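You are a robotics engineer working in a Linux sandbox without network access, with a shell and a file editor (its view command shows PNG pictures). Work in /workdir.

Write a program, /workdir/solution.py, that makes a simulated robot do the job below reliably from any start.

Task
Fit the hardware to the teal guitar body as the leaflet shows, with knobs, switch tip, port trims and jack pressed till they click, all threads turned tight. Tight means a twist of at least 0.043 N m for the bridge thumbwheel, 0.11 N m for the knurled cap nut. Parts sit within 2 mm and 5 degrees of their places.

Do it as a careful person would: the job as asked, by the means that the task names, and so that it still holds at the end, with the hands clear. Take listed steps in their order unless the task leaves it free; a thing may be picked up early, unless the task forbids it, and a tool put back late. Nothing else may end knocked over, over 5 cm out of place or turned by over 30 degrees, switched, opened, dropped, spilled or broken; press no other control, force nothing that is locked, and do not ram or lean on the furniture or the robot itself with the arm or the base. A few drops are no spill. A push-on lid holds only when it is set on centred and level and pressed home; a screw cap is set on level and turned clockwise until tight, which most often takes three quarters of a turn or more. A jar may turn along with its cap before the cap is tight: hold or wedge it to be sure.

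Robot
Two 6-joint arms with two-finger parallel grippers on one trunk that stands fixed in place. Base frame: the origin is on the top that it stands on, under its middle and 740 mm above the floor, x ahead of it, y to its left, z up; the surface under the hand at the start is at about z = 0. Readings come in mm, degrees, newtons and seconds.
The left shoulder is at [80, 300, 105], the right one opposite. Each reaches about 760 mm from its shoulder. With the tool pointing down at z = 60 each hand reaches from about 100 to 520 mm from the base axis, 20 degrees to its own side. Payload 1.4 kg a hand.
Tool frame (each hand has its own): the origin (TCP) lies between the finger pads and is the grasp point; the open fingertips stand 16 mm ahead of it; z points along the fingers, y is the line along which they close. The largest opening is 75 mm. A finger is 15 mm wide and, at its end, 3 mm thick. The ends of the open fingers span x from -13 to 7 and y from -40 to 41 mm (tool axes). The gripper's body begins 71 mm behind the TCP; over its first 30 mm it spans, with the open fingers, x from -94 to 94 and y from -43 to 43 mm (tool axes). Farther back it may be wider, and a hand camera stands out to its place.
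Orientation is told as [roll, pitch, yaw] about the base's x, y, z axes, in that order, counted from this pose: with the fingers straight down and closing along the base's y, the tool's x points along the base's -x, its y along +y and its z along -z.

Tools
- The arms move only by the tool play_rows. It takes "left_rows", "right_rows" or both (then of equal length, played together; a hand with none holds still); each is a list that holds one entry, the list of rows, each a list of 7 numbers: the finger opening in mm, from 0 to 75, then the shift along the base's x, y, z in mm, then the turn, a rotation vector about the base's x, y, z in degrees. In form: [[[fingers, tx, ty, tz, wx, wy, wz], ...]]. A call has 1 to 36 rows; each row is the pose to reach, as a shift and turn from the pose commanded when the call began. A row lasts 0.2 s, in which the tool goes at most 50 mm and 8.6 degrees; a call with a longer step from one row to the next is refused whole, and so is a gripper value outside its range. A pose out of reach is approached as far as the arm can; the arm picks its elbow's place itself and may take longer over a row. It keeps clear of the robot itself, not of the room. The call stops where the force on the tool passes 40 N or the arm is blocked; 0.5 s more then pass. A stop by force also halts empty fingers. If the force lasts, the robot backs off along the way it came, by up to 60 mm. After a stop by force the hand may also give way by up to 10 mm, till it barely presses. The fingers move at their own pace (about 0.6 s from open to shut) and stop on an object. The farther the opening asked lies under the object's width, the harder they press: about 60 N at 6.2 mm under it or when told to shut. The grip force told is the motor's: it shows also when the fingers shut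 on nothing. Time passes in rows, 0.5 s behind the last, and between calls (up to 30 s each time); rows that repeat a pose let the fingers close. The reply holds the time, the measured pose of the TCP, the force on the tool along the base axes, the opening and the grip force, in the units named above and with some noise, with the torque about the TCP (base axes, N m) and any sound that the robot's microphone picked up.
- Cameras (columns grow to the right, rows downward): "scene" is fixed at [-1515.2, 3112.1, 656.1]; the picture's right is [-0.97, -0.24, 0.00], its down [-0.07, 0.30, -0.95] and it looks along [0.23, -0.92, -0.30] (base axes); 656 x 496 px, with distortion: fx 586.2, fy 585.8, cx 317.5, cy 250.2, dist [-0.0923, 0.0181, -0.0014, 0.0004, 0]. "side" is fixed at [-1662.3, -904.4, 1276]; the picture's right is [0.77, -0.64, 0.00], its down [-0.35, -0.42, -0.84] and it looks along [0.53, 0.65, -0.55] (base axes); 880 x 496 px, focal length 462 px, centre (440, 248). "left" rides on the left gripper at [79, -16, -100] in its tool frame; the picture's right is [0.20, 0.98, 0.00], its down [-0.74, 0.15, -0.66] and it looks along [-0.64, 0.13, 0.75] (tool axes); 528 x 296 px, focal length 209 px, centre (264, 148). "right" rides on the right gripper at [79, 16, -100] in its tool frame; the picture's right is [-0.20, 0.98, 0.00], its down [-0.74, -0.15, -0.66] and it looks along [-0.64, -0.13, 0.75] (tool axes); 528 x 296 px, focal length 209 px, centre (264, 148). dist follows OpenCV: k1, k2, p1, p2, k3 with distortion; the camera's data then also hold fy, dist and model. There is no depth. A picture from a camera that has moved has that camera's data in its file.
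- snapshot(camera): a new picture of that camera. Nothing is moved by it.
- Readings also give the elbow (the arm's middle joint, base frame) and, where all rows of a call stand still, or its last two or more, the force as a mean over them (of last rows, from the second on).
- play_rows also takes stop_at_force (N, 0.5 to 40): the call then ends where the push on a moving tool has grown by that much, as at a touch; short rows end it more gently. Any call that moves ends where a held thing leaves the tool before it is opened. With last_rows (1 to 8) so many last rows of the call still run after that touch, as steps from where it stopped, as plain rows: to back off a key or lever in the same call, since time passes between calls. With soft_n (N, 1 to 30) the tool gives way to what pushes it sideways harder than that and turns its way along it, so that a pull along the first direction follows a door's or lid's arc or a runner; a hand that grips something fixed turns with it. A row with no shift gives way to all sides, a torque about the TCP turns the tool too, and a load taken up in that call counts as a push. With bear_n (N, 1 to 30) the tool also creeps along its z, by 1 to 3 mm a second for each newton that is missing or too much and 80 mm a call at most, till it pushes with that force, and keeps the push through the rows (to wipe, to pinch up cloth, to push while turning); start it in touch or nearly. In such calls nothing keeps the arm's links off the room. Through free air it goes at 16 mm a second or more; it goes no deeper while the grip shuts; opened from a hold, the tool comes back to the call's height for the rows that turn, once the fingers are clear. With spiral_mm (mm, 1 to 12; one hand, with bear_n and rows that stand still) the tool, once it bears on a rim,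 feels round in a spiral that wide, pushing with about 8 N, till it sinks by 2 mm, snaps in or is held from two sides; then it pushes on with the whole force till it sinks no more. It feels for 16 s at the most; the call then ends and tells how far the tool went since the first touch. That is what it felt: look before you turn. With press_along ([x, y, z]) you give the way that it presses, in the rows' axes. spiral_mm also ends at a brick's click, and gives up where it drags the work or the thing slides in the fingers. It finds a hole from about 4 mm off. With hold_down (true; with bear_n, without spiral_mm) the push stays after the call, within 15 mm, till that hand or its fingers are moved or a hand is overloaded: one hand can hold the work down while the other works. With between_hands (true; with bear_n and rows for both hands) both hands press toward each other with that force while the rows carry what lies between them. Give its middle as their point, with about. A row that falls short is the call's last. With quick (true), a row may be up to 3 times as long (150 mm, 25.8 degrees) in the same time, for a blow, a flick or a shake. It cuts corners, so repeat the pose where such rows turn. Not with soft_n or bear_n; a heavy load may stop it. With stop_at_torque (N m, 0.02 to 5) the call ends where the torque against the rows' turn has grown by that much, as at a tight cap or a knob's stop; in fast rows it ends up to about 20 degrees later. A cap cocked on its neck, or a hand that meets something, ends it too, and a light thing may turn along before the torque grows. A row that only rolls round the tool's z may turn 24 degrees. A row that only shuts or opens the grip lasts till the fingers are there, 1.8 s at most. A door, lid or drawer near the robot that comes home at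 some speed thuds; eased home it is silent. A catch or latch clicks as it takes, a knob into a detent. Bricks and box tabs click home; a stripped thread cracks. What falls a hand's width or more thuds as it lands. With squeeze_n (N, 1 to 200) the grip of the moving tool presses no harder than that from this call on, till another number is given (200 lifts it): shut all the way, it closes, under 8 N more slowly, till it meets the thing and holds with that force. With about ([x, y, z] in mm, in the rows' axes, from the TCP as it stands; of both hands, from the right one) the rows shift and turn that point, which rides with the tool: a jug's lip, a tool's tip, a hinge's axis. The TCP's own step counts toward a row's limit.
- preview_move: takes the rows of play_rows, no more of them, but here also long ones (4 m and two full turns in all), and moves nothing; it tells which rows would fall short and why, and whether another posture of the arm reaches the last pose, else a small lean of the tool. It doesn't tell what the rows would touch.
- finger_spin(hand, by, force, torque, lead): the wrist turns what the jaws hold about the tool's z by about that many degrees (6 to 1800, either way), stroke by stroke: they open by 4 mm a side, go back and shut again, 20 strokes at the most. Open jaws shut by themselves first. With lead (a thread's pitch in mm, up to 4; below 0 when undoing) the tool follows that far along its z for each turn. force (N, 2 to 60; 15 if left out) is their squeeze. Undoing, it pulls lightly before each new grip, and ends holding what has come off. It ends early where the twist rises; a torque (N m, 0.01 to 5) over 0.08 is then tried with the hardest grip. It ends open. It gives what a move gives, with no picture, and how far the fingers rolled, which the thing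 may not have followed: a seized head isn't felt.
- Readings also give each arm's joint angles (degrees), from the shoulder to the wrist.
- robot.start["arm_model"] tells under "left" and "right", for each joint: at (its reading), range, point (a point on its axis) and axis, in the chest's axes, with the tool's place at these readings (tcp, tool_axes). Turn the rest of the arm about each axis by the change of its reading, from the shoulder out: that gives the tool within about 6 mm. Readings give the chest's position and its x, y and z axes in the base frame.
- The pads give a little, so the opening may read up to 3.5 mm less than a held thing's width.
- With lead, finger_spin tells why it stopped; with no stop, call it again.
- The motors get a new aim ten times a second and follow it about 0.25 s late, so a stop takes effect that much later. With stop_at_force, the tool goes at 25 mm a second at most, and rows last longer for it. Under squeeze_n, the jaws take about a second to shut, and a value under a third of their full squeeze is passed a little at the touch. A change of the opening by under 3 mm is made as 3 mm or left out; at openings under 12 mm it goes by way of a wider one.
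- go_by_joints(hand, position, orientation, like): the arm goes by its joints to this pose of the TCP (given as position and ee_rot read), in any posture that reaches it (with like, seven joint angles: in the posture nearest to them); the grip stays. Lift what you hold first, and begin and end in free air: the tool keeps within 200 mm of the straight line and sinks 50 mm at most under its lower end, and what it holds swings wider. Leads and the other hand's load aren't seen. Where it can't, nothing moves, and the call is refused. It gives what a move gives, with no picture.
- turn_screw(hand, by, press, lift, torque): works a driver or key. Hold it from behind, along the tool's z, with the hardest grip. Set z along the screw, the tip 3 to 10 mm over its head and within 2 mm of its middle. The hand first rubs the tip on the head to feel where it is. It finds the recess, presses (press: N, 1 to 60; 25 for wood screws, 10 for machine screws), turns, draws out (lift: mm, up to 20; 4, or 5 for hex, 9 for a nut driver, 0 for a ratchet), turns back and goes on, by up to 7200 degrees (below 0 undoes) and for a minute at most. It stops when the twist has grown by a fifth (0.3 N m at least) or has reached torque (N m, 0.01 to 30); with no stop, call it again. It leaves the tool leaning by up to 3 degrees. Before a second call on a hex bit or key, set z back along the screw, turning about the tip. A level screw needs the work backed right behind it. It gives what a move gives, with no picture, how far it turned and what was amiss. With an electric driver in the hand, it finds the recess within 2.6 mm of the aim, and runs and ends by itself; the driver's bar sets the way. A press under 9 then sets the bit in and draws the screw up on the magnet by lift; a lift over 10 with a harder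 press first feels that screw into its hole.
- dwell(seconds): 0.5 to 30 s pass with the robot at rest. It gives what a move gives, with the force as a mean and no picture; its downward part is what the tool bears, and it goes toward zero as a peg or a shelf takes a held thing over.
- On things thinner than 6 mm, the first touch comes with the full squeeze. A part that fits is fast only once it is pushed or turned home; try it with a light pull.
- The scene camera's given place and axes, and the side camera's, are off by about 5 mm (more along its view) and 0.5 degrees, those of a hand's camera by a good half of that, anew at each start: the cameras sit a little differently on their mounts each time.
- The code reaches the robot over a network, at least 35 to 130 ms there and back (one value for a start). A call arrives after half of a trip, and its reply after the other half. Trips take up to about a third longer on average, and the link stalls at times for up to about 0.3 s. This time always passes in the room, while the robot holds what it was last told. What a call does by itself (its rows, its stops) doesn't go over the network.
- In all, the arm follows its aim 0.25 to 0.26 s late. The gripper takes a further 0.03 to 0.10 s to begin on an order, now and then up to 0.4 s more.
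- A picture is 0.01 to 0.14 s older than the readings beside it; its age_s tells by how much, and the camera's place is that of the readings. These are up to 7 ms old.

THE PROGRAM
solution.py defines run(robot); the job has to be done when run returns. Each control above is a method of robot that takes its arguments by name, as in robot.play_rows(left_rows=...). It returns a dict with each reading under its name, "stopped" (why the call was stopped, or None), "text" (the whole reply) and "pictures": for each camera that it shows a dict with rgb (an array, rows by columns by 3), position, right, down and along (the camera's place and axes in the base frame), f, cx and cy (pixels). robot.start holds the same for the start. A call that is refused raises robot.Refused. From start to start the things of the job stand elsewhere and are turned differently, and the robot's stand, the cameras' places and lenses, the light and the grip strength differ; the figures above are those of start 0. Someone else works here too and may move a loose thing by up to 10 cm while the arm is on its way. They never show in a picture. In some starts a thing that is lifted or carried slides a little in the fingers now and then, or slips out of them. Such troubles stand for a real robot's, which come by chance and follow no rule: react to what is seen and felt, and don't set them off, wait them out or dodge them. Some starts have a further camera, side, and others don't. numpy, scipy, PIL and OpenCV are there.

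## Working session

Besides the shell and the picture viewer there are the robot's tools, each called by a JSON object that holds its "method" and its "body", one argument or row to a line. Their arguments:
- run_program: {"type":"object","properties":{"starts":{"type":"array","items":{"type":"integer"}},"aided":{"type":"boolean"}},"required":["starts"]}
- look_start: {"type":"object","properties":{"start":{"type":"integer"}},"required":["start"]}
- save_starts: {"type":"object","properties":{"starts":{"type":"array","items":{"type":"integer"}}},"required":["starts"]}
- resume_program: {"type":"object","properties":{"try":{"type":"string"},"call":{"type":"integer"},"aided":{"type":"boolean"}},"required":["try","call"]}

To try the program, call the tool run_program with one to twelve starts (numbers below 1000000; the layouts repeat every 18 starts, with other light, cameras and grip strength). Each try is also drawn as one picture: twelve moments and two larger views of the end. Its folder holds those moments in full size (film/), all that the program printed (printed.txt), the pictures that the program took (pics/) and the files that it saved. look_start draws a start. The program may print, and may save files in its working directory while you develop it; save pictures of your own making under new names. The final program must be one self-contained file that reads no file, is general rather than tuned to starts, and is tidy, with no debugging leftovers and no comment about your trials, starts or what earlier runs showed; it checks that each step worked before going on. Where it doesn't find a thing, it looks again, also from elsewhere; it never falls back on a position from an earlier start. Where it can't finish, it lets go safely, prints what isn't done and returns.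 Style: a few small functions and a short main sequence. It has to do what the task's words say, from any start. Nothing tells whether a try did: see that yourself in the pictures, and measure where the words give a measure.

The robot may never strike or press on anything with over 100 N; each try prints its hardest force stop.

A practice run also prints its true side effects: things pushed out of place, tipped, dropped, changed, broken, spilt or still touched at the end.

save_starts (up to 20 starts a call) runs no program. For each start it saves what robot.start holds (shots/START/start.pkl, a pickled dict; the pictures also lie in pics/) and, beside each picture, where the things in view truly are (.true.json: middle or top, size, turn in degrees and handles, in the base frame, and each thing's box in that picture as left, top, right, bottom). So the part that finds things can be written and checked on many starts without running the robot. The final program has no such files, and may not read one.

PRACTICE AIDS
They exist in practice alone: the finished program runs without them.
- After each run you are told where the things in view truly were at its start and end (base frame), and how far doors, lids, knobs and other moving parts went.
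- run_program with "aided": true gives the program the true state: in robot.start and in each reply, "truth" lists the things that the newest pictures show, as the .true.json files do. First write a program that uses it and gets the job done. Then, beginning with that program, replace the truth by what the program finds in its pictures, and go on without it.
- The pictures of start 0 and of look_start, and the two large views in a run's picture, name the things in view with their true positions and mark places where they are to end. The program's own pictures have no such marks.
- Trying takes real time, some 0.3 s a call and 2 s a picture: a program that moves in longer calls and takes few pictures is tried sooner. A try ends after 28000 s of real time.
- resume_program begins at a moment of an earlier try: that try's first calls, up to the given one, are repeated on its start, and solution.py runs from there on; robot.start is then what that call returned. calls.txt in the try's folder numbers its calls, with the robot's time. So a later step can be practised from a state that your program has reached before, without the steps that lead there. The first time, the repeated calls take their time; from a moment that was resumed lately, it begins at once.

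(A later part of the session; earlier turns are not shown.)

```bash
cd /workdir; cat src/p8b_skills.py
```

```text
# ------------------------------------------------------------------------------------ looking closely

def see_load(arm, view):
    """Learns from a picture how the part sits in the fingers; once that was felt, only a clear slip counts."""
    model, frame = [(arm.load.kind.shape, arm.part)], arm.tool @ flat(z=10)
    firm = (0.01,) * 6 if arm.load.felt else (1.5, 0.4, 0.15, 0.3, 0.3, 0.5)
    match = fit(view, model, frame, firm, (3, 2, 1.5, 1.5))
    slips = [fit(view, model, frame, (3, 0.4, 3, 0.7, 6, 0.7), (6, 4, 3, 2, 1.5), frame @ pose(*start) @ inv(frame))
             for start in np.reshape([0, 0, 0, 0, 0, 0, 0, 0, 0, 0, 8, 0, 0, 0, 0, 0, -8, 0, 0, 0, 5, 0, 0, 0], (-1, 2, 3))]
    slip = max(slips, key=lambda slip: slip.support)
    note('load', arm.load.felt, match.support, match.count, twist(inv(frame) @ match.move @ frame), 'loose', slip.support, twist(inv(frame) @ slip.move @ frame))  # dev
    if slip.support > max(1.15 * match.support + 0.04, 0.4):
        note('SLIP')  # dev
        match, arm.load.felt = slip, False
    if match.support > 0.3:
        arm.load.hold = inv(arm.tool) @ match.move @ arm.part


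def locate(cell, view, thing):
    """Finds how a mounted part lies in the play of its seat."""
    over = [other for other in cell.scene.group(thing.place) if other.kind is not BODY and other.pose[2, 3] > thing.pose[2, 3] + 1]
    match = fit(view.behind(model_of(over)), model_of([thing]), thing.pose, (0.7, 0.7, 0.01, 0.01, 0.01, 0.7), (3, 2, 1.5, 1.5))
    note('locate', thing.kind.name, match.support, match.count, step_to(thing.pose, match.move @ thing.pose))  # dev
    if match.support > 0.35 and match.count > 40:
        thing.offset = inv(thing.place.pose) @ match.move @ thing.pose


def focus(cell, arm, thing, point):
    """Looks closely at a thing; from then on the arm's poses near a point count from what the picture shows."""
    for again in (False, True):
        view = cell.look(arm)[0] if again else arm.view()
        own = cell.scene.without(view, thing.place)
        if arm.load:
            see_load(arm, view)
            own = own.behind([(arm.load.kind.shape, arm.part)])
        spread = (1.5, 1.5, 1, 0.2, 0.2, 0.3) if thing.rest is None else (3, 3, 0.4, 0.12, 0.12, 1)
        match = fit(own, model_of(cell.scene.group(thing.place)), flat(*point), spread, (5, 3, 2, 1.5))
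        note('focus', match.support, match.count, step_to(flat(*point), match.move @ flat(*point)))  # dev
        if match.support > 0.35:
            arm.correction = inv(match.move) @ arm.correction
            own.camera = view.camera = arm.camera
            dump(cell, arm, view)  # dev
            return own
    raise Trouble(f'the {thing.kind.name} is not where it was')


# ------------------------------------------------------------------------------------ handling

SQUEEZE = 60


def approach(cell, arm, thing, stance, gap):
    """Brings the empty hand to just above a thing; stance is the tool's pose on it, in the thing's frame."""
    def above(height):
        return arm.gauge.frames(arm.above(arm.gauge.joints_for(thing.pose @ stance), height))[-1, 0]

    arm.opening, planned = gap, thing.pose
    top = carry(planned, thing.kind.points)[:, 2].max() + 5 - carry(planned @ stance, finger_points(0))[:, 2].min()
    cell.travel(arm, arm.gauge.joints_for(above(top + 38))[0])
    _, seen = cell.look(arm)
    if thing.rest and not (thing.place in seen and thing in cell.scene.things):
        cell.scene.remove(cell.scene.group(thing.place))
        raise Trouble(f'the {thing.kind.name} is gone')
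    if norm(step_to(planned, thing.pose)[:3]) > 8:
        raise Trouble(f'the {thing.kind.name} was moved')
    if thing.rest and min(arm.clearances(cell.terrain(arm), arm.gauge.joints_for(thing.pose @ stance), gap - 4)) < -2.5:
        raise Trouble(f'something is in the way of the {thing.kind.name}')
    arm.check(arm.reach(above(top)))
    focus(cell, arm, thing, thing.pose[:3, 3])
    arm.settle(above(top), 1.3)


def grasp(arm, kind, width):
    arm.grip(0, squeeze_n=SQUEEZE)
    note('gripped', arm.gap, width, arm.force)  # dev
    if not width - 4 < arm.gap < width + 1.5:
        raise Trouble(f'the fingers did not close well on the {kind.name}')


def pick(cell, plan):
    arm, thing, load = plan.arm, plan.thing, plan.load
    stance = plan.source @ inv(load.hold)
    approach(cell, arm, thing, stance, opened(load.width, 13))
    arm.check(arm.reach(thing.pose @ stance, 5))
    arm.settle(thing.pose @ stance, 1, 2)
    note('at grasp', step_to(arm.tool, thing.pose @ stance))  # dev
    hold = inv(arm.tool) @ thing.pose @ plan.source
    hold[1, 3] = load.hold[1, 3]
    cell.scene.remove([thing])
    grasp(arm, thing.kind, load.width)
    cell.scene.take(thing)
    arm.load = Load(load.rest, hold, load.width)
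    arm.lift(45)


def release(arm):
    load, arm.load = arm.load, None
    arm.grip(opened(load.width, 9), squeeze_n=200)


def put_down(cell, arm, target):
    rest = arm.load.rest
    cell.travel(arm, arm.above(arm.gauge.joints_for(target @ inv(arm.load.hold)), 40))
    see_load(arm, cell.look(arm)[0])
    arm.check(arm.reach(flat(z=4) @ target @ inv(arm.load.hold)))
    arm.rise(arm.push(12) - 1)
    level = arm.part @ inv(rest.pose)
    note('put down', level[:3, 3], tilt_of(level), arm.force)  # dev
    release(arm)
    cell.scene.things += things_at(rest, flat(*level[:2, 3], 0, yaw_of(level)))
    arm.lift(50)


def free_hand(cell, arm):
    """After a mishap: puts aside what the hand still holds, and takes it up and away."""
    if arm.load:
        arm.grip(0)
        if arm.gap < arm.load.width - 4:
            arm.load = None
    elif arm.opening == 0 and arm.gap > 3:
        arm.grip(opened(arm.gap, 9), squeeze_n=200)
    if arm not in cell.parked:
        arm.lift(35)
    if arm.load:
        put_down(cell, arm, plan_aside(cell, arm))


# ------------------------------------------------------------------------------------ fitting

@dataclass(eq=False)
class Seat:
    """Where a part goes on its host, and by which step it is made fast there.

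    In mm above that, it meets the host at entry, is surely in below inside, and is let go at release.
    """
    kind: Kind
    host: 'Seat'
    offset: np.ndarray
    entry: float
    inside: float
    finish: callable
    release: float = 0


class Fitting:
    """The work of an arm that holds a part for a seat; offset is the seat as that part has to be turned."""

    def __init__(self, cell, arm, seat, host, offset):
        self.cell, self.arm, self.seat, self.host, self.offset = cell, arm, seat, host, offset
        self.rim, self.lag, self.clicks = seat.entry, 0, arm.clicks

    @property
    def goal(self):
        return self.host.pose @ self.offset

    @property
    def height(self):
        return self.arm.part[2, 3] - self.goal[2, 3]

    def tool_at(self, shift):
        return pose(shift) @ self.goal @ inv(self.arm.load.hold)

    def focus(self):
        view = focus(self.cell, self.arm, self.host, self.goal[:3, 3])
        if self.host.kind is not BODY:
            locate(self.cell, view, self.host)

    def lower(self, aside, start, floor):
        """Lines the part up at a height, by pictures, and lowers it lightly till it is held up."""
        for _ in range(2):
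            self.arm.settle(self.tool_at((*aside, start)), 0.6, 2)
            self.focus()
            miss = step_to(self.arm.tool, self.tool_at((*aside, start)))
            note('line', miss)  # dev
            if norm(miss * (1, 1, 0.2, 0.5, 0.5, 0.7)) < 0.45:
                break
        else:
            self.arm.settle(self.tool_at((*aside, start)), 0.45, 1)
        self.lag = self.arm.push(self.height - floor)
        self.focus()

    def ease(self, height):
        self.arm.rise(self.lag + height)
        self.lag = 0

    def feel_rim(self):
        """Rests the part beside its seat: the rim's height shows how far from the camera the part is."""
        arm, kind = self.arm, self.seat.kind
        across = (arm.tool[:2, 1] if kind.turns == ROUND else self.goal[:2, 0])
        self.lower(across / norm(across) * min(4.3, 0.62 * kind.points[:, 0].max()), self.seat.entry + 6, self.seat.entry - 6)
        error, ray = self.height - self.seat.entry, arm.part[:3, 3] - arm.camera[:3, 3]
        ray /= norm(ray)
        note('PROBE', kind.name, error, ray, step_to(self.goal, arm.part), arm.force)  # dev
        if abs(error) < 5:
            arm.load.hold = inv(arm.tool) @ pose(-error * ray * ray[2] / (ray[2] ** 2 + 0.035)) @ arm.part
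            self.rim = self.height
        arm.load.felt = True
        self.ease(self.seat.entry + 3 - self.height)

    def insert(self):
        """Feels the part into its seat: where it is held up, it is lifted and tried a little beside."""
        arm, seat = self.arm, self.seat
        self.cell.travel(arm, arm.above(arm.gauge.joints_for(self.tool_at((0, 0, seat.entry))), 30))
        self.cell.look(arm)
        self.focus()
        for count in range(14):
            if count % 5 == 0 or not arm.load.felt:
                self.feel_rim()
            radius, angle = 0.5 * np.sqrt(max(count - 1, 0)), 2.4 * (count - 2)
            aside = carry(flat(yaw=yaw_of(arm.camera)), (0.7 * radius * np.sin(angle), radius * np.cos(angle), 0))[:2]
            self.lower(aside, self.rim + 3, seat.release - 3)
            note('TRY', seat.kind.name, count, aside, step_to(self.goal, arm.part), self.rim, arm.force)  # dev
            if self.height < seat.inside + self.rim - seat.entry or arm.clicks > self.clicks:
                return
            self.ease(self.rim + 3 - self.height)
        raise Trouble(f'the {seat.kind.name} did not go in')

    def let_go(self):
        """Leaves the part in its seat; gives it as a thing on the body."""
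        kind, level = self.seat.kind, BODY_TOP - self.goal[2, 3]
        thing = Thing(kind, self.host.place, inv(self.host.place.pose) @ self.goal, None,
                      sunk(kind.shape, level) if level > 0 else kind.shape)
        release(self.arm)
        self.cell.scene.things.append(thing)
        self.cell.fitted[self.seat] = thing
        self.arm.lift(32)
        return thing


def inspect(cell, arm, thing):
    """Looks at a mounted part from where the hand is; tells whether it is down in its seat."""
    view = focus(cell, arm, cell.body, thing.pose[:3, 3])
    match = fit(view, model_of([thing]), thing.pose, (0.5, 0.5, 4, 4, 4, 0.7), (7, 5, 3, 2, 1.5))
    high = np.max(carry(match.move @ thing.pose, thing.kind.points)[:, 2] - carry(thing.pose, thing.kind.points)[:, 2])
    note('INSPECT', thing.kind.name, match.support, match.count, high, step_to(thing.pose, match.move @ thing.pose))  # dev
    if high < 2:
        locate(cell, view, thing)
    return match.support > 0.3 and high < 2


def tap(cell, thing, most):
    """Presses on a mounted part with the shut fingers; gives the arm and whether it clicked."""
    top = thing.pose @ flat(z=thing.kind.height)
    arm, tool = plan_tap(cell, top)
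    stance, clicks = inv(thing.pose) @ flat(z=8) @ tool, arm.clicks
    note('TAP', thing.kind.name, arm.name, 180 - tilt_of(tool))  # dev
    approach(cell, arm, thing, stance, 0)
    arm.settle(flat(z=3) @ thing.pose @ stance, 0.8, 2)
    arm.rise(arm.push(16) - 1)
    arm.press(top[:3, 3], most)
    arm.lift(30)
    return arm, arm.clicks > clicks


def lay_in(fitting):
    """Leaves a part that only has to rest in its seat, and nudges it down if it does not."""
    fitting.ease(-1)
    thing = fitting.let_go()
    return inspect(fitting.cell, fitting.arm, thing)


def click_in(fitting):
    """Presses a part home: in the grip where the fingers have room for that, else with their tips."""
    cell, arm = fitting.cell, fitting.arm
    fitting.ease(-1)
    if not fitting.seat.release and arm.clicks == fitting.clicks:
        arm.press(arm.part[:3, 3], 22)
    thing = fitting.let_go()
    clicked = arm.clicks > fitting.clicks
    for most in (27, 32):
        if not clicked:
            arm, clicked = tap(cell, thing, most)
    inspect(cell, arm, thing)
    return clicked


THREADS = {NUT: (6.2, 0.155), WHEEL: (3, 0.1)}   # turns till it is down, and the twist to end with


def start_thread(fitting):
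    """Gives the held nut its first turn, as far as the arm has room; gives the angle."""
    arm, axis = fitting.arm, flat(*fitting.goal[:3, 3])
    tools = np.array([axis @ flat(yaw=-angle) @ inv(axis) @ arm.tool for angle in range(0, 121, STRIDE)])
    joints = arm.gauge.joints_for(inv(arm.correction) @ tools)
    fingers, palm = arm.clearances(fitting.cell.terrain(arm), joints, arm.load.width + 9, loaded=False)
    count = np.argmin(np.r_[(room_in(joints) > 4) & (fingers > -1.5) & (palm > 5), False])
    if count > 2:
        arm.check(arm.pass_through(tools[1:count]))
    return max(count - 1, 0) * STRIDE


def screw_on(fitting):
    """Turns a nut down its thread, stroke by stroke, till it resists twice in a row."""
    cell, (turns, torque) = fitting.cell, THREADS[fitting.seat.kind]
    fitting.ease(-2)
    total, tight = start_thread(fitting) / 360, 0
    thing = fitting.let_go()
    arm, tools = plan_stroke(cell, thing)
    note('RANGE', arm.name, total * 360, len(tools) * STRIDE, 180 - tilt_of(tools[0]))  # dev
    tools, width, reached = inv(thing.pose) @ tools, thing.kind.grips[0].width, 0
    approach(cell, arm, thing, flat(z=turns) @ tools[0], opened(width, 9))
    for _ in range(int(2 * turns * 360 / STRIDE / len(tools)) + 4):
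        stroke = flat(z=max(turns - total, 0)) @ thing.pose @ tools
        if reached > 1:
            arm.check(arm.pass_through(stroke[reached - 1::-1]))
        arm.settle(stroke[0], 0.9, 3)
        grasp(arm, thing.kind, width)
        free = arm.moment[2]
        stopped = arm.pass_through(stroke[1:], stop_at_torque=torque)['stopped']
        reached = np.argmin(norm(twist(inv(stroke) @ arm.tool)))
        total += reached * STRIDE / 360
        tight = (tight + 1) * (total > 0.7 * turns and bool(stopped or arm.moment[2] - free > torque))
        note('STROKE', total * 360, free, arm.moment[2], arm.gap, arm.force, stopped, tight)  # dev
        arm.grip(opened(width, 9))
        if tight == 2:
            break
    arm.lift(32)
    inspect(cell, arm, thing)
    return tight == 2


def fetch(cell, seat, host, lost):
    """Plans the next move of a part for a seat; where none is known, it is sought, first where it was lost."""
    if not cell.scene.loose(seat.kind):
        cell.search(seat.kind, lost)
    goal = flat(z=seat.release) @ host.pose @ seat.offset
    plans = [plan_move(cell, thing, goal) for thing in cell.scene.loose(seat.kind)]
    plan = min(plans, key=lambda plan: plan.cost + 200 * ramp(plan.thing.place.merit, 0.3, 0.1))
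    note('PLAN', seat.kind.name, plan.arm.name, plan.cost, plan.direct, 180 - tilt_of(plan.thing.pose @ plan.source @ inv(plan.load.hold)), 180 - tilt_of(plan.target @ inv(plan.load.hold)), plan.thing.pose[:2, 3])  # dev
    if plan.cost >= NO_WAY:
        raise Trouble(f'the {seat.kind.name} is out of reach')
    return plan


def fit_part(cell, seat):
    """Brings a part to its seat, trying again after a mishap, and makes it fast; tells whether that is confirmed."""
    host, lost = cell.fitted.get(seat.host, cell.body), cell.body.pose
    for _ in range(9):
        plan = fetch(cell, seat, host, lost)
        offset = flat(z=-seat.release) @ inv(host.pose) @ plan.target
        try:
            pick(cell, plan)
            if plan.direct:
                fitting = Fitting(cell, plan.arm, seat, host, offset)
                fitting.insert()
                return seat.finish(fitting)
            put_down(cell, plan.arm, plan.target)
        except Trouble as trouble:
            print(f'{seat.kind.name}: {trouble}')
            lost = plan.arm.tool
            for arm in cell.arms:
                free_hand(cell, arm)
            if seat in cell.fitted:
                return False
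    raise Trouble(f'the {seat.kind.name} could not be fitted')
```

```bash
cd /workdir; cat src/p5_scene.py src/p4_gauge.py
```

```text
# ------------------------------------------------------------------------------------ the bench

CORNER, EXTENT = np.array([-300, -1150]), np.array([1250, 2300])
FREE_RADIUS = 440
SURE = 0.7   # the share of its edges that proves a thing
FIXTURES = [drum(0, 0, 55, [0, 60], None), drum(0, 0, 32, [0, 800], None),
            *[piece for y in (300, -300) for piece in (block(60, y, 40, 105, 5, [0, 25], None),
                                                       drum(60, y, 55, [0, 165], None))]]


def cells(size):
    """The middles of the bench's cells of this size, as rows along x."""
    return (CORNER + size * (grid(*map(np.arange, EXTENT // size)) + 0.5)).reshape(*EXTENT // size, 2)


def disc(radius):
    return cv2.getStructuringElement(cv2.MORPH_ELLIPSE, (2 * radius + 1,) * 2)


class Terrain:
    """The heights of everything on the bench, with three widths of margin around it."""
    NARROW, WIDE, VERY_WIDE = range(3)

    def __init__(self, walls, solids):
        heights = np.kron(walls, np.ones((5, 5), np.float32))
        for points in sorted(solids, key=lambda points: points[:, 2].max()):
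            paint(heights, (points[:, 1::-1] - CORNER[::-1]) / 2, float(points[:, 2].max()))
        heights = np.maximum(heights, np.kron(walls, np.ones((5, 5), np.float32)))
        self.maps = [cv2.dilate(heights, disc(radius)) for radius in (1, 4, 20)]

    def clearance(self, points, margin):
        """How high the lowest of each set of points is above what lies under it."""
        index = np.clip((points[..., :2] - CORNER) // 2, 0, EXTENT // 2 - 1).astype(int)
        return (points[..., 2] - self.maps[margin][index[..., 0], index[..., 1]]).min(-1)


@dataclass(eq=False)
class Thing:
    """Something on the bench. Things that ride on one another share a place; loose parts have a rest."""
    kind: Kind
    place: Place
    offset: np.ndarray
    rest: Rest = None
    shape: list = None

    @property
    def pose(self):
        return self.place.pose @ self.offset


def model_of(things):
    things = sorted(things, key=lambda thing: thing.kind is BODY or -thing.pose[2, 3] - thing.kind.height)
    return [(thing.shape or thing.kind.shape, thing.pose) for thing in things]


def things_at(rest, level):
    """The thing that rests at a level pose, and what it carries."""
    place = Place(level)
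    riders = [Thing(kind, place, offset, UPRIGHTS[kind]) for kind, offset in PEGS if rest.kind is BOARD]
    return [Thing(rest.kind, place, rest.pose, rest), *riders]


def match_model(view, model, frame, doubt, reach=10):
    """Finds a model near where it is expected, given the doubt about the camera's pose."""
    distance, angle = 3 * doubt
    start = slide(view, model, frame[:3, 3], int(min(reach + view.f * np.radians(angle), 36)))
    lever = distance + np.radians(angle) * norm(frame[:3, 3] - view.camera[:3, 3])
    spread = 10 + lever, 10 + lever, 1 + lever, 0.3 + angle, 0.3 + angle, 3 + angle
    return fit(view, model, frame, spread, (10, 7, 5, 3, 2, 1.5) if angle > 1.5 else (4, 3, 2, 1.5, 1.5), start)


def seek_body(view, model, doubt):
    """Finds the guitar body anywhere in a picture, by what breaks its lacquer; gives its pose and the match."""
    teal = view.teal() & (view.hidden == 0)
    if teal.sum() < 1500:
        return np.eye(4), Match(np.eye(4))
    middle = view.on_level(np.median(np.argwhere(teal), 0)[::-1], BODY_TOP)
    pixels = view.project(middle + raised_to(grid(*[np.arange(-360, 361, 4)] * 2), 0))
    image = np.where(view.shows(pixels), view.at(teal, pixels) * 2 - 1, 0).astype(np.float32).reshape(181, 181)
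    trials = []
    for yaw in range(0, 360, 6):
        pattern = np.zeros((101, 101), np.float32)
        for shape, T in model[::-1]:
            for piece in shape[::-1]:
                paint(pattern, carry(flat(yaw=yaw) @ T, piece.points)[:, 1::-1] / 4 + 50.5, 0.3 if piece is BODY.shape[-1] else -1)
        _, score, _, at = cv2.minMaxLoc(cv2.matchTemplate(image, pattern, cv2.TM_CCORR))
        trials.append((score, flat(*middle + (4 * at[1] - 160, 4 * at[0] - 160, 0), yaw)))
    doubt = np.maximum(doubt, (1, 0.6))
    return max(((T, match_model(view, moved(T, model), T, doubt)) for _, T in sorted(trials, key=lambda t: -t[0])[:3]),
               key=lambda found: found[1].support * min(found[1].count, 300))


def blobs(bare, view, known):
    """The outlines of the whole, unexplained patches on the bench top."""
    odd = cv2.morphologyEx((~bare).astype(np.uint8) & ~view.shadow(known, 2), cv2.MORPH_CLOSE, disc(1))
    for outline in cv2.findContours(odd & ~view.hidden, cv2.RETR_EXTERNAL, cv2.CHAIN_APPROX_NONE)[0]:
        pixels = outline[:, 0] + 0.5
        if cv2.contourArea(outline) > 25 and view.shows(pixels[:, None] + grid((-1, 1), (-1, 1)), 1).all():
            yield hull_of((pixels[:, None] + grid((-0.2, 0.2), (-0.2, 0.2))).reshape(-1, 2))


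def middle_of(hull):
    moments = cv2.moments(hull)
    return np.array([moments['m10'], moments['m01']]) / moments['m00']


def cover_with(view, hull, rest):
    """Lays a resting thing over a patch in all its turns; gives the overlaps and level poses, best first."""
    points = np.vstack([carry(thing.offset, thing.kind.points) for thing in things_at(rest, np.eye(4))])
    z, area, trials = points[:, 2].max() / 2, cv2.contourArea(hull), []
    middle = view.on_level(middle_of(hull), z)
    for yaw in np.arange(0, 360 / rest.turns, 5) if rest.turns < ROUND else [0]:
        level = flat(*middle[:2], 0, yaw)
        for _ in range(2):
            outline = hull_of(view.project(carry(level, points)))
            if not 0.4 < cv2.contourArea(outline) / area < 2.5:
                break
            level = pose(middle - view.on_level(middle_of(outline), z)) @ level
        else:
            common = cv2.intersectConvexConvex(outline, hull)[0]
            trials.append((common / (area + cv2.contourArea(outline) - common), level))
    return sorted(trials, key=lambda trial: -trial[0])


def identify(view, hull, rests):
    """The things that a patch shows, or none."""
    best, found = 0.3, []
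    if norm(view.on_level(middle_of(hull), 10) - view.camera[:3, 3]) > 520:
        return found
    patch = np.zeros_like(view.hidden)
    paint(patch, hull, 1)
    colour, glare = view.colour[patch > 0].mean(0), (view.rgb[patch > 0, 1] > 235).mean()
    for rest in rests:
        likeness = np.exp(-0.5 * norm((colour - COLOURS[rest.kind]) / (0.6, 0.2, 0.22 + glare)) ** 4)
        for overlap, level in cover_with(view, hull, rest)[:1] if likeness > best else []:
            for turn in (0, 180)[:(overlap > 0.5) * (1 + (rest.turns == 1))]:
                things = things_at(rest, level @ flat(yaw=turn))
                model = model_of(things)
                start = slide(view, model, level[:3, 3], 2 + int(np.sqrt(cv2.contourArea(hull)) * (1 - overlap)))
                match = fit(view, model, level, (9, 9, 0.01, 0.01, 0.01, 6), (4, 3, 2, 1.5), start)
                note('cand', rest.kind.name, rest.turns, level[:2, 3], overlap, match.support, match.count, likeness, colour)  # dev
                if likeness * overlap * match.support > best:
                    best, found = likeness * overlap * match.support, things_at(rest, match.move @ things[0].place.pose)
                    found[0].place.merit = best
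    return found


class Scene:
    """What is known of the bench: the things on it, and where its top is bare."""

    def __init__(self, gauges):
        self.gauges, self.things, self.empty_pegs = gauges, [], []
        self.bare = np.zeros(EXTENT // 10, bool)

    def find(self, kind):
        return [thing for thing in self.things if thing.kind is kind]

    def loose(self, kind):
        return [thing for thing in self.find(kind) if thing.rest]

    def remove(self, things):
        self.things = [thing for thing in self.things if thing not in things]

    def take(self, thing):
        """Notes that a thing was picked up."""
        self.remove([thing])
        self.empty_pegs += [peg[1, 3] for _, peg in PEGS if np.array_equal(peg, thing.offset)]

    def lacking(self, kind):
        return len(self.find(kind)) < STOCK.get(kind, sum(rider is kind for rider, _ in PEGS))

    def group(self, place):
        return [thing for thing in self.things if thing.place is place]

    def without(self, view, place):
        """A view that leaves out all but what is at a place."""
        return view.behind(model_of(thing for thing in self.things if thing.place is not place))

    def sight(self, arm, view, place, level, match):
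        """Takes in that a picture shows a place at match.move @ level; a place that has moved is renewed."""
        level = match.move @ level
        sighting = arm.joints, arm.ways, inv(level) @ view.camera, arm.gauge.weight(match)
        surprise = arm.gauge.surprise((place, *sighting))
        note('sight', self.group(place)[-1].kind.name, match.support, match.count, surprise, step_to(place.pose, level))  # dev
        if surprise > 6:
            group, place = self.group(place), Place(flat(*level[:2, 3], place.first[2, 3], yaw_of(level)))
            for thing in group:
                thing.place = place
        arm.gauge.sightings.append((place, *sighting))
        place.merit = max(place.merit, 0.3)
        return place

    def recognise(self, arm, view):
        """Finds the known things in a picture and refines the gauges by them; gives how well each place shows."""
        doubt, seen = arm.gauge.camera_doubt(arm.joints), {}
        for place in dict.fromkeys(thing.place for thing in self.things):
            model, own = model_of(self.group(place)), self.without(view, place)
            farthest, fewest = (650, 150) if model[-1][0] is BODY.shape else (480, 20)
            if norm(place.pose[:3, 3] - view.camera[:3, 3]) < farthest and len(own.edges(model)[0]) >= fewest:
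                match = match_model(own, model, place.pose, doubt)
                if match.support > 0.45 and match.count >= fewest:
                    seen[self.sight(arm, view, place, place.pose, match)] = match.support
                else:  # dev
                    note('unmatched', self.group(place)[-1].kind.name, match.support, match.count)  # dev
        if not any(body.place in seen for body in self.find(BODY)):
            models = [moved(inv(body.pose), model_of(self.group(body.place))) for body in self.find(BODY)]
            level, match = seek_body(view, models[0] if models else [(BODY.shape, np.eye(4))], doubt)
            if match.support > 0.55 and match.count > 220:
                self.things += [] if models else [Thing(BODY, Place(level), np.eye(4))]
                seen[self.sight(arm, view, self.find(BODY)[0].place, level, match)] = match.support
        adjust(self.gauges)
        view.camera = arm.camera
        return seen

    def forget(self, view, bare, seen):
        """Doubts, and in the end forgets, the things in whose place a picture shows the bare bench."""
        for thing in [thing for thing in self.things if thing.rest and thing.place not in seen]:
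            covered = view.shadow(model_of([thing]), 0) > 0
            if covered.sum() > 60 and view.shows(view.project(carry(thing.pose, thing.kind.points))).all():
                thing.place.merit *= 0.25 if bare[covered].mean() > 0.8 else 1
                if bare[covered].mean() > 0.8: note('gone', thing.kind.name, thing.pose[:2, 3], thing.place.merit)  # dev
        self.remove([thing for thing in self.things if thing.place.merit < 0.07])

    def admit(self, arm, view, things, seen):
        """Takes in newly identified things, unless something surer is known to lie there."""
        place = things[0].place
        match = match_model(view, model_of(things), place.pose, arm.gauge.camera_doubt(arm.joints), 1)
        rivals = [thing for thing in self.things if thing.rest and seen.get(thing.place, 0) < SURE
                  and norm(thing.place.pose[:2, 3] - place.pose[:2, 3]) < 30]
        if any(seen.get(rival.place, 0) > match.support - 0.07 for rival in rivals):
            return
        for rival in rivals:
            rival.place.merit *= 0.9
        if match.support > 0.4 and all(rival.place.merit < place.merit for rival in rivals):
            note('new', things[0].kind.name, place.pose[:2, 3], yaw_of(place.pose), place.merit)  # dev
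            self.remove(rivals)
            self.things += things[:1] + [rider for rider in things[1:] if rider.offset[1, 3] not in self.empty_pegs]
            seen[self.sight(arm, view, place, place.pose, match)] = match.support

    def discover(self, arm, view, seen):
        """Takes in what is gone from a picture, what is new in it, and where the bench is bare."""
        if arm.gauge.camera_doubt(arm.joints)[1] > 0.7:
            return
        bare, points = view.bare(), raised_to(cells(10), 0)
        self.forget(view, bare, seen)
        known = model_of(thing for thing in self.things if seen.get(thing.place, 0) >= SURE or not thing.rest)
        rests = [rest for rest in RESTS if rest.kind in STOCK or self.find(BOARD) and self.lacking(rest.kind)]
        for hull in blobs(bare, view, known):
            self.bare &= norm(points - view.on_level(middle_of(hull), 0)) >= 16 * (cv2.contourArea(hull) > 60)
            if things := identify(view, hull, rests):
                self.admit(arm, view, things, seen)
        adjust(self.gauges, 1)
        pixels, depths = view.project(points), view.depth(points)
        bare = cv2.erode(bare | view.shadow([(FIXTURES, np.eye(4)), *model_of(self.things)], 3), disc(1))
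        self.bare |= view.shows(pixels) & (view.at(bare, pixels) > 0) & (depths > 50) & (depths < 650)

    def islands(self):
        """The patches that were never seen bare, short of those too large for a part."""
        _, labels, sizes, _ = cv2.connectedComponentsWithStats(cv2.morphologyEx(
            (~self.bare).astype(np.uint8), cv2.MORPH_OPEN, np.ones((2, 2))), connectivity=4)
        return [cells(10)[labels == k] for k in range(1, len(sizes)) if max(sizes[k, 2:4]) < 34]

    def terrain(self, others=()):
        """Where the top was never seen bare, beyond the arms' free ground, something tall is assumed."""
        near = np.min([norm(cells(10) - shoulder[:2, 3]) for shoulder in SHOULDERS.values()], 0) < FREE_RADIUS
        unknown = cv2.medianBlur((~self.bare & ~near).astype(np.uint8), 5)
        walls = unknown * np.minimum(90 + 20 * cv2.distanceTransform(unknown, cv2.DIST_L2, 3), 300)
        solids = [carry(T, piece.points) for shape, T in [(FIXTURES, np.eye(4)), *model_of(self.things)]
                  for piece in shape if piece.solid]
        return Terrain(walls, [*solids, *others])


# ------------------------------------------------------------------------------------ calibration

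def gravity_torques(joints):
    """Roughly what the arm's own weight puts on each joint, in N m."""
    frames = chain(joints)
    torques = np.zeros((len(frames[0]), 6))
    for link, mass, centre in ((2, 1.5, (140, 0, 50)), (3, 0.9, (0, 0, -50)), (5, 0.7, (-10, 0, -85))):
        place = frames[link][:, :3] @ np.r_[centre, 1]
        for joint in range(link + 1):
            moment = np.cross(place - frames[joint][:, :3, 3], (0, 0, -0.00981 * mass))
            torques[:, joint] += (moment * (frames[joint][:, :3, :3] @ AXES[joint])).sum(1)
    return torques


def bend_causes(joints, ways):
    """What a joint's error goes with: nothing, its load, the load's sign, its last way and its angle."""
    load, angle = gravity_torques(joints), np.radians(joints - (0, 20, 90, 50, 0, 0))
    return np.stack(np.broadcast_arrays(1, load, np.tanh(load / 0.2), ways, np.sin(angle), np.cos(angle) - 1), 1)


class Gauge:
    """Tells where an arm's tool and camera truly are at given joint readings.

    Six rows of its state weigh the causes of the joints' errors; the last two hold the errors of
    the shoulder's and of the camera's pose.
    """
    USUAL = np.array([[0] * 6, [0, 0.03, 0.07, 0.05, 0, 0], [0, 0.1, 0, 0.1, 0.15, 0],
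                      [-0.07, -0.02, 0, 0, -0.04, -0.04], [0] * 6, [0] * 6, [0, 0, 0, 0, -0.4, 0], [0] * 6])
    SPREAD = np.array([[1, 1.5, 2, 3, 2.5, 3.5], [0.01, 0.04, 0.07, 0.1, 0.4, 0.4], [0.01, 0.1, 0.05, 0.12, 0.15, 0.3],
                       [0.04, 0.03, 0.02, 0.02, 0.05, 0.04], [0.3] * 6, [0.3] * 6,
                       [12, 12, 8, 0.3, 0.4, 0.3], [2, 2, 5, 0.3, 0.3, 0.3]])
    NOISE = np.diag(np.repeat([0.3, 0.08], 3) ** 2)

    def __init__(self, shoulder, mount):
        self.shoulder, self.given_mount = shoulder, mount
        self.state, self.doubt = self.USUAL.copy(), np.diag(self.SPREAD.ravel() ** 2)
        self.sightings, self.finger_sightings = [], []

    @property
    def base(self):
        return self.shoulder @ pose(*self.state[6].reshape(2, 3))

    @property
    def mount(self):
        return self.given_mount @ pose(*self.state[7].reshape(2, 3))

    def bends(self, joints, ways):
        return (bend_causes(joints, ways) * self.state[:6]).sum(1)

    def frames(self, joints, ways=0):
        return self.base @ np.array(chain(joints + self.bends(joints, ways)))

    def joints_for(self, tools, ways=0):
        """The readings at which the tool truly has these poses."""
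        true = np.atleast_2d(solve_joints(inv(self.base) @ tools))
        return true - self.bends(true - self.bends(true - self.state[0], ways), ways)

    def cameras(self, joints, ways):
        """The camera's poses at rows of readings, and how they move with the state."""
        frames = self.frames(joints, ways)
        cameras = frames[-1] @ self.mount
        swings = np.einsum('jnab,jb->naj', adjoint(inv(cameras) @ frames[:6])[..., 3:], AXES)
        bends = swings[:, :, None] * bend_causes(joints, ways)[:, None]
        return cameras, np.concatenate([bends.reshape(-1, 6, 36), adjoint(inv(cameras) @ self.base),
                                        np.tile(np.eye(6), (len(cameras), 1, 1))], 2)

    def camera_doubt(self, joints):
        """How far the camera may be from where it is reckoned, as a distance and an angle."""
        slopes = self.cameras(joints, 0)[1]
        squares = ((slopes @ self.doubt) * slopes).sum(-1) + np.diag(self.NOISE)
        return np.sqrt(squares.reshape(-1, 2, 3).max(-1)).T.squeeze()

    def weight(self, match):
        """The square root of a match's certainty, less what the arm cannot repeat."""
        weight = match.certainty @ inv(np.eye(6) + self.NOISE @ match.certainty)
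        values, vectors = np.linalg.eigh((weight + weight.T) / 2)
        return (vectors * np.sqrt(values.clip(0))).T

    def equations(self, sightings):
        """For each sighting: its place, its misses, and their slopes by the gauge and the place."""
        if not sightings:
            return []
        places, *rest = zip(*sightings)
        joints, ways, seen, weights = map(np.array, rest)
        cameras, slopes = self.cameras(joints, ways)
        poses = np.array([place.pose for place in places])
        slopes = np.concatenate([slopes, -adjoint(inv(cameras) @ poses)[..., [0, 1, 2, 5]]], 2)
        return list(zip(places, np.einsum('nab,nb->na', weights, twist(inv(poses @ seen) @ cameras)), weights @ slopes))

    def surprise(self, sighting):
        """How far a sighting is from what was expected, in standard deviations."""
        place, misses, slopes = self.equations([sighting])[0]
        spread = slopes @ block_diag(self.doubt, place.doubt) @ slopes.T + np.eye(6)
        return np.sqrt(misses @ np.linalg.solve(spread, misses))


class Place:
    """The level pose of something that lies still; pictures refine its position and yaw.

    merit tells how sure it is what lies there.
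    """
    SPREAD = np.array([40, 40, 0.15, 20])

    def __init__(self, level):
        self.first, self.state, self.doubt = level, np.zeros(4), np.diag(self.SPREAD ** 2)
        self.merit = 0.5

    @property
    def pose(self):
        return self.first @ flat(*self.state)


def adjust(gauges, rounds=2):
    """Fits the gauges and the places to all sightings. Their doubts are reckoned from the first place."""
    places = list(dict.fromkeys(sighting[0] for gauge in gauges for sighting in gauge.sightings))
    parts = [*gauges, *places]
    columns = dict(zip(parts, np.split(np.arange(48 * len(gauges) + 4 * len(places)),
                                       np.cumsum([part.state.size for part in parts]))))
    prior = np.concatenate([part.SPREAD.ravel() for part in parts]) ** -2
    for _ in range(rounds):
        state = np.concatenate([(gauge.state - gauge.USUAL).ravel() for gauge in gauges] + [p.state for p in places])
        hold, pull = np.diag(prior), prior * state
        for gauge in gauges:
            equations = [(columns[gauge][42:], weight @ twist(inv(mount) @ gauge.mount), weight)
                         for mount, weight in gauge.finger_sightings]
            equations += [(np.r_[columns[gauge], columns[place]], misses, slopes)
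                          for place, misses, slopes in gauge.equations(gauge.sightings)]
            for own, misses, slopes in equations:
                trust = 1 / (1 + misses @ misses / 12)
                hold[np.ix_(own, own)] += trust * slopes.T @ slopes
                pull[own] += trust * slopes.T @ misses
        change = np.linalg.solve(hold, pull)
        for part, own in columns.items():
            part.state = part.state - change[own].reshape(part.state.shape)
    for place in places[:1]:
        hold[columns[place], columns[place]] += 100
    doubt = inv(hold)
    for part, own in columns.items():
        part.doubt = doubt[np.ix_(own, own)]
```

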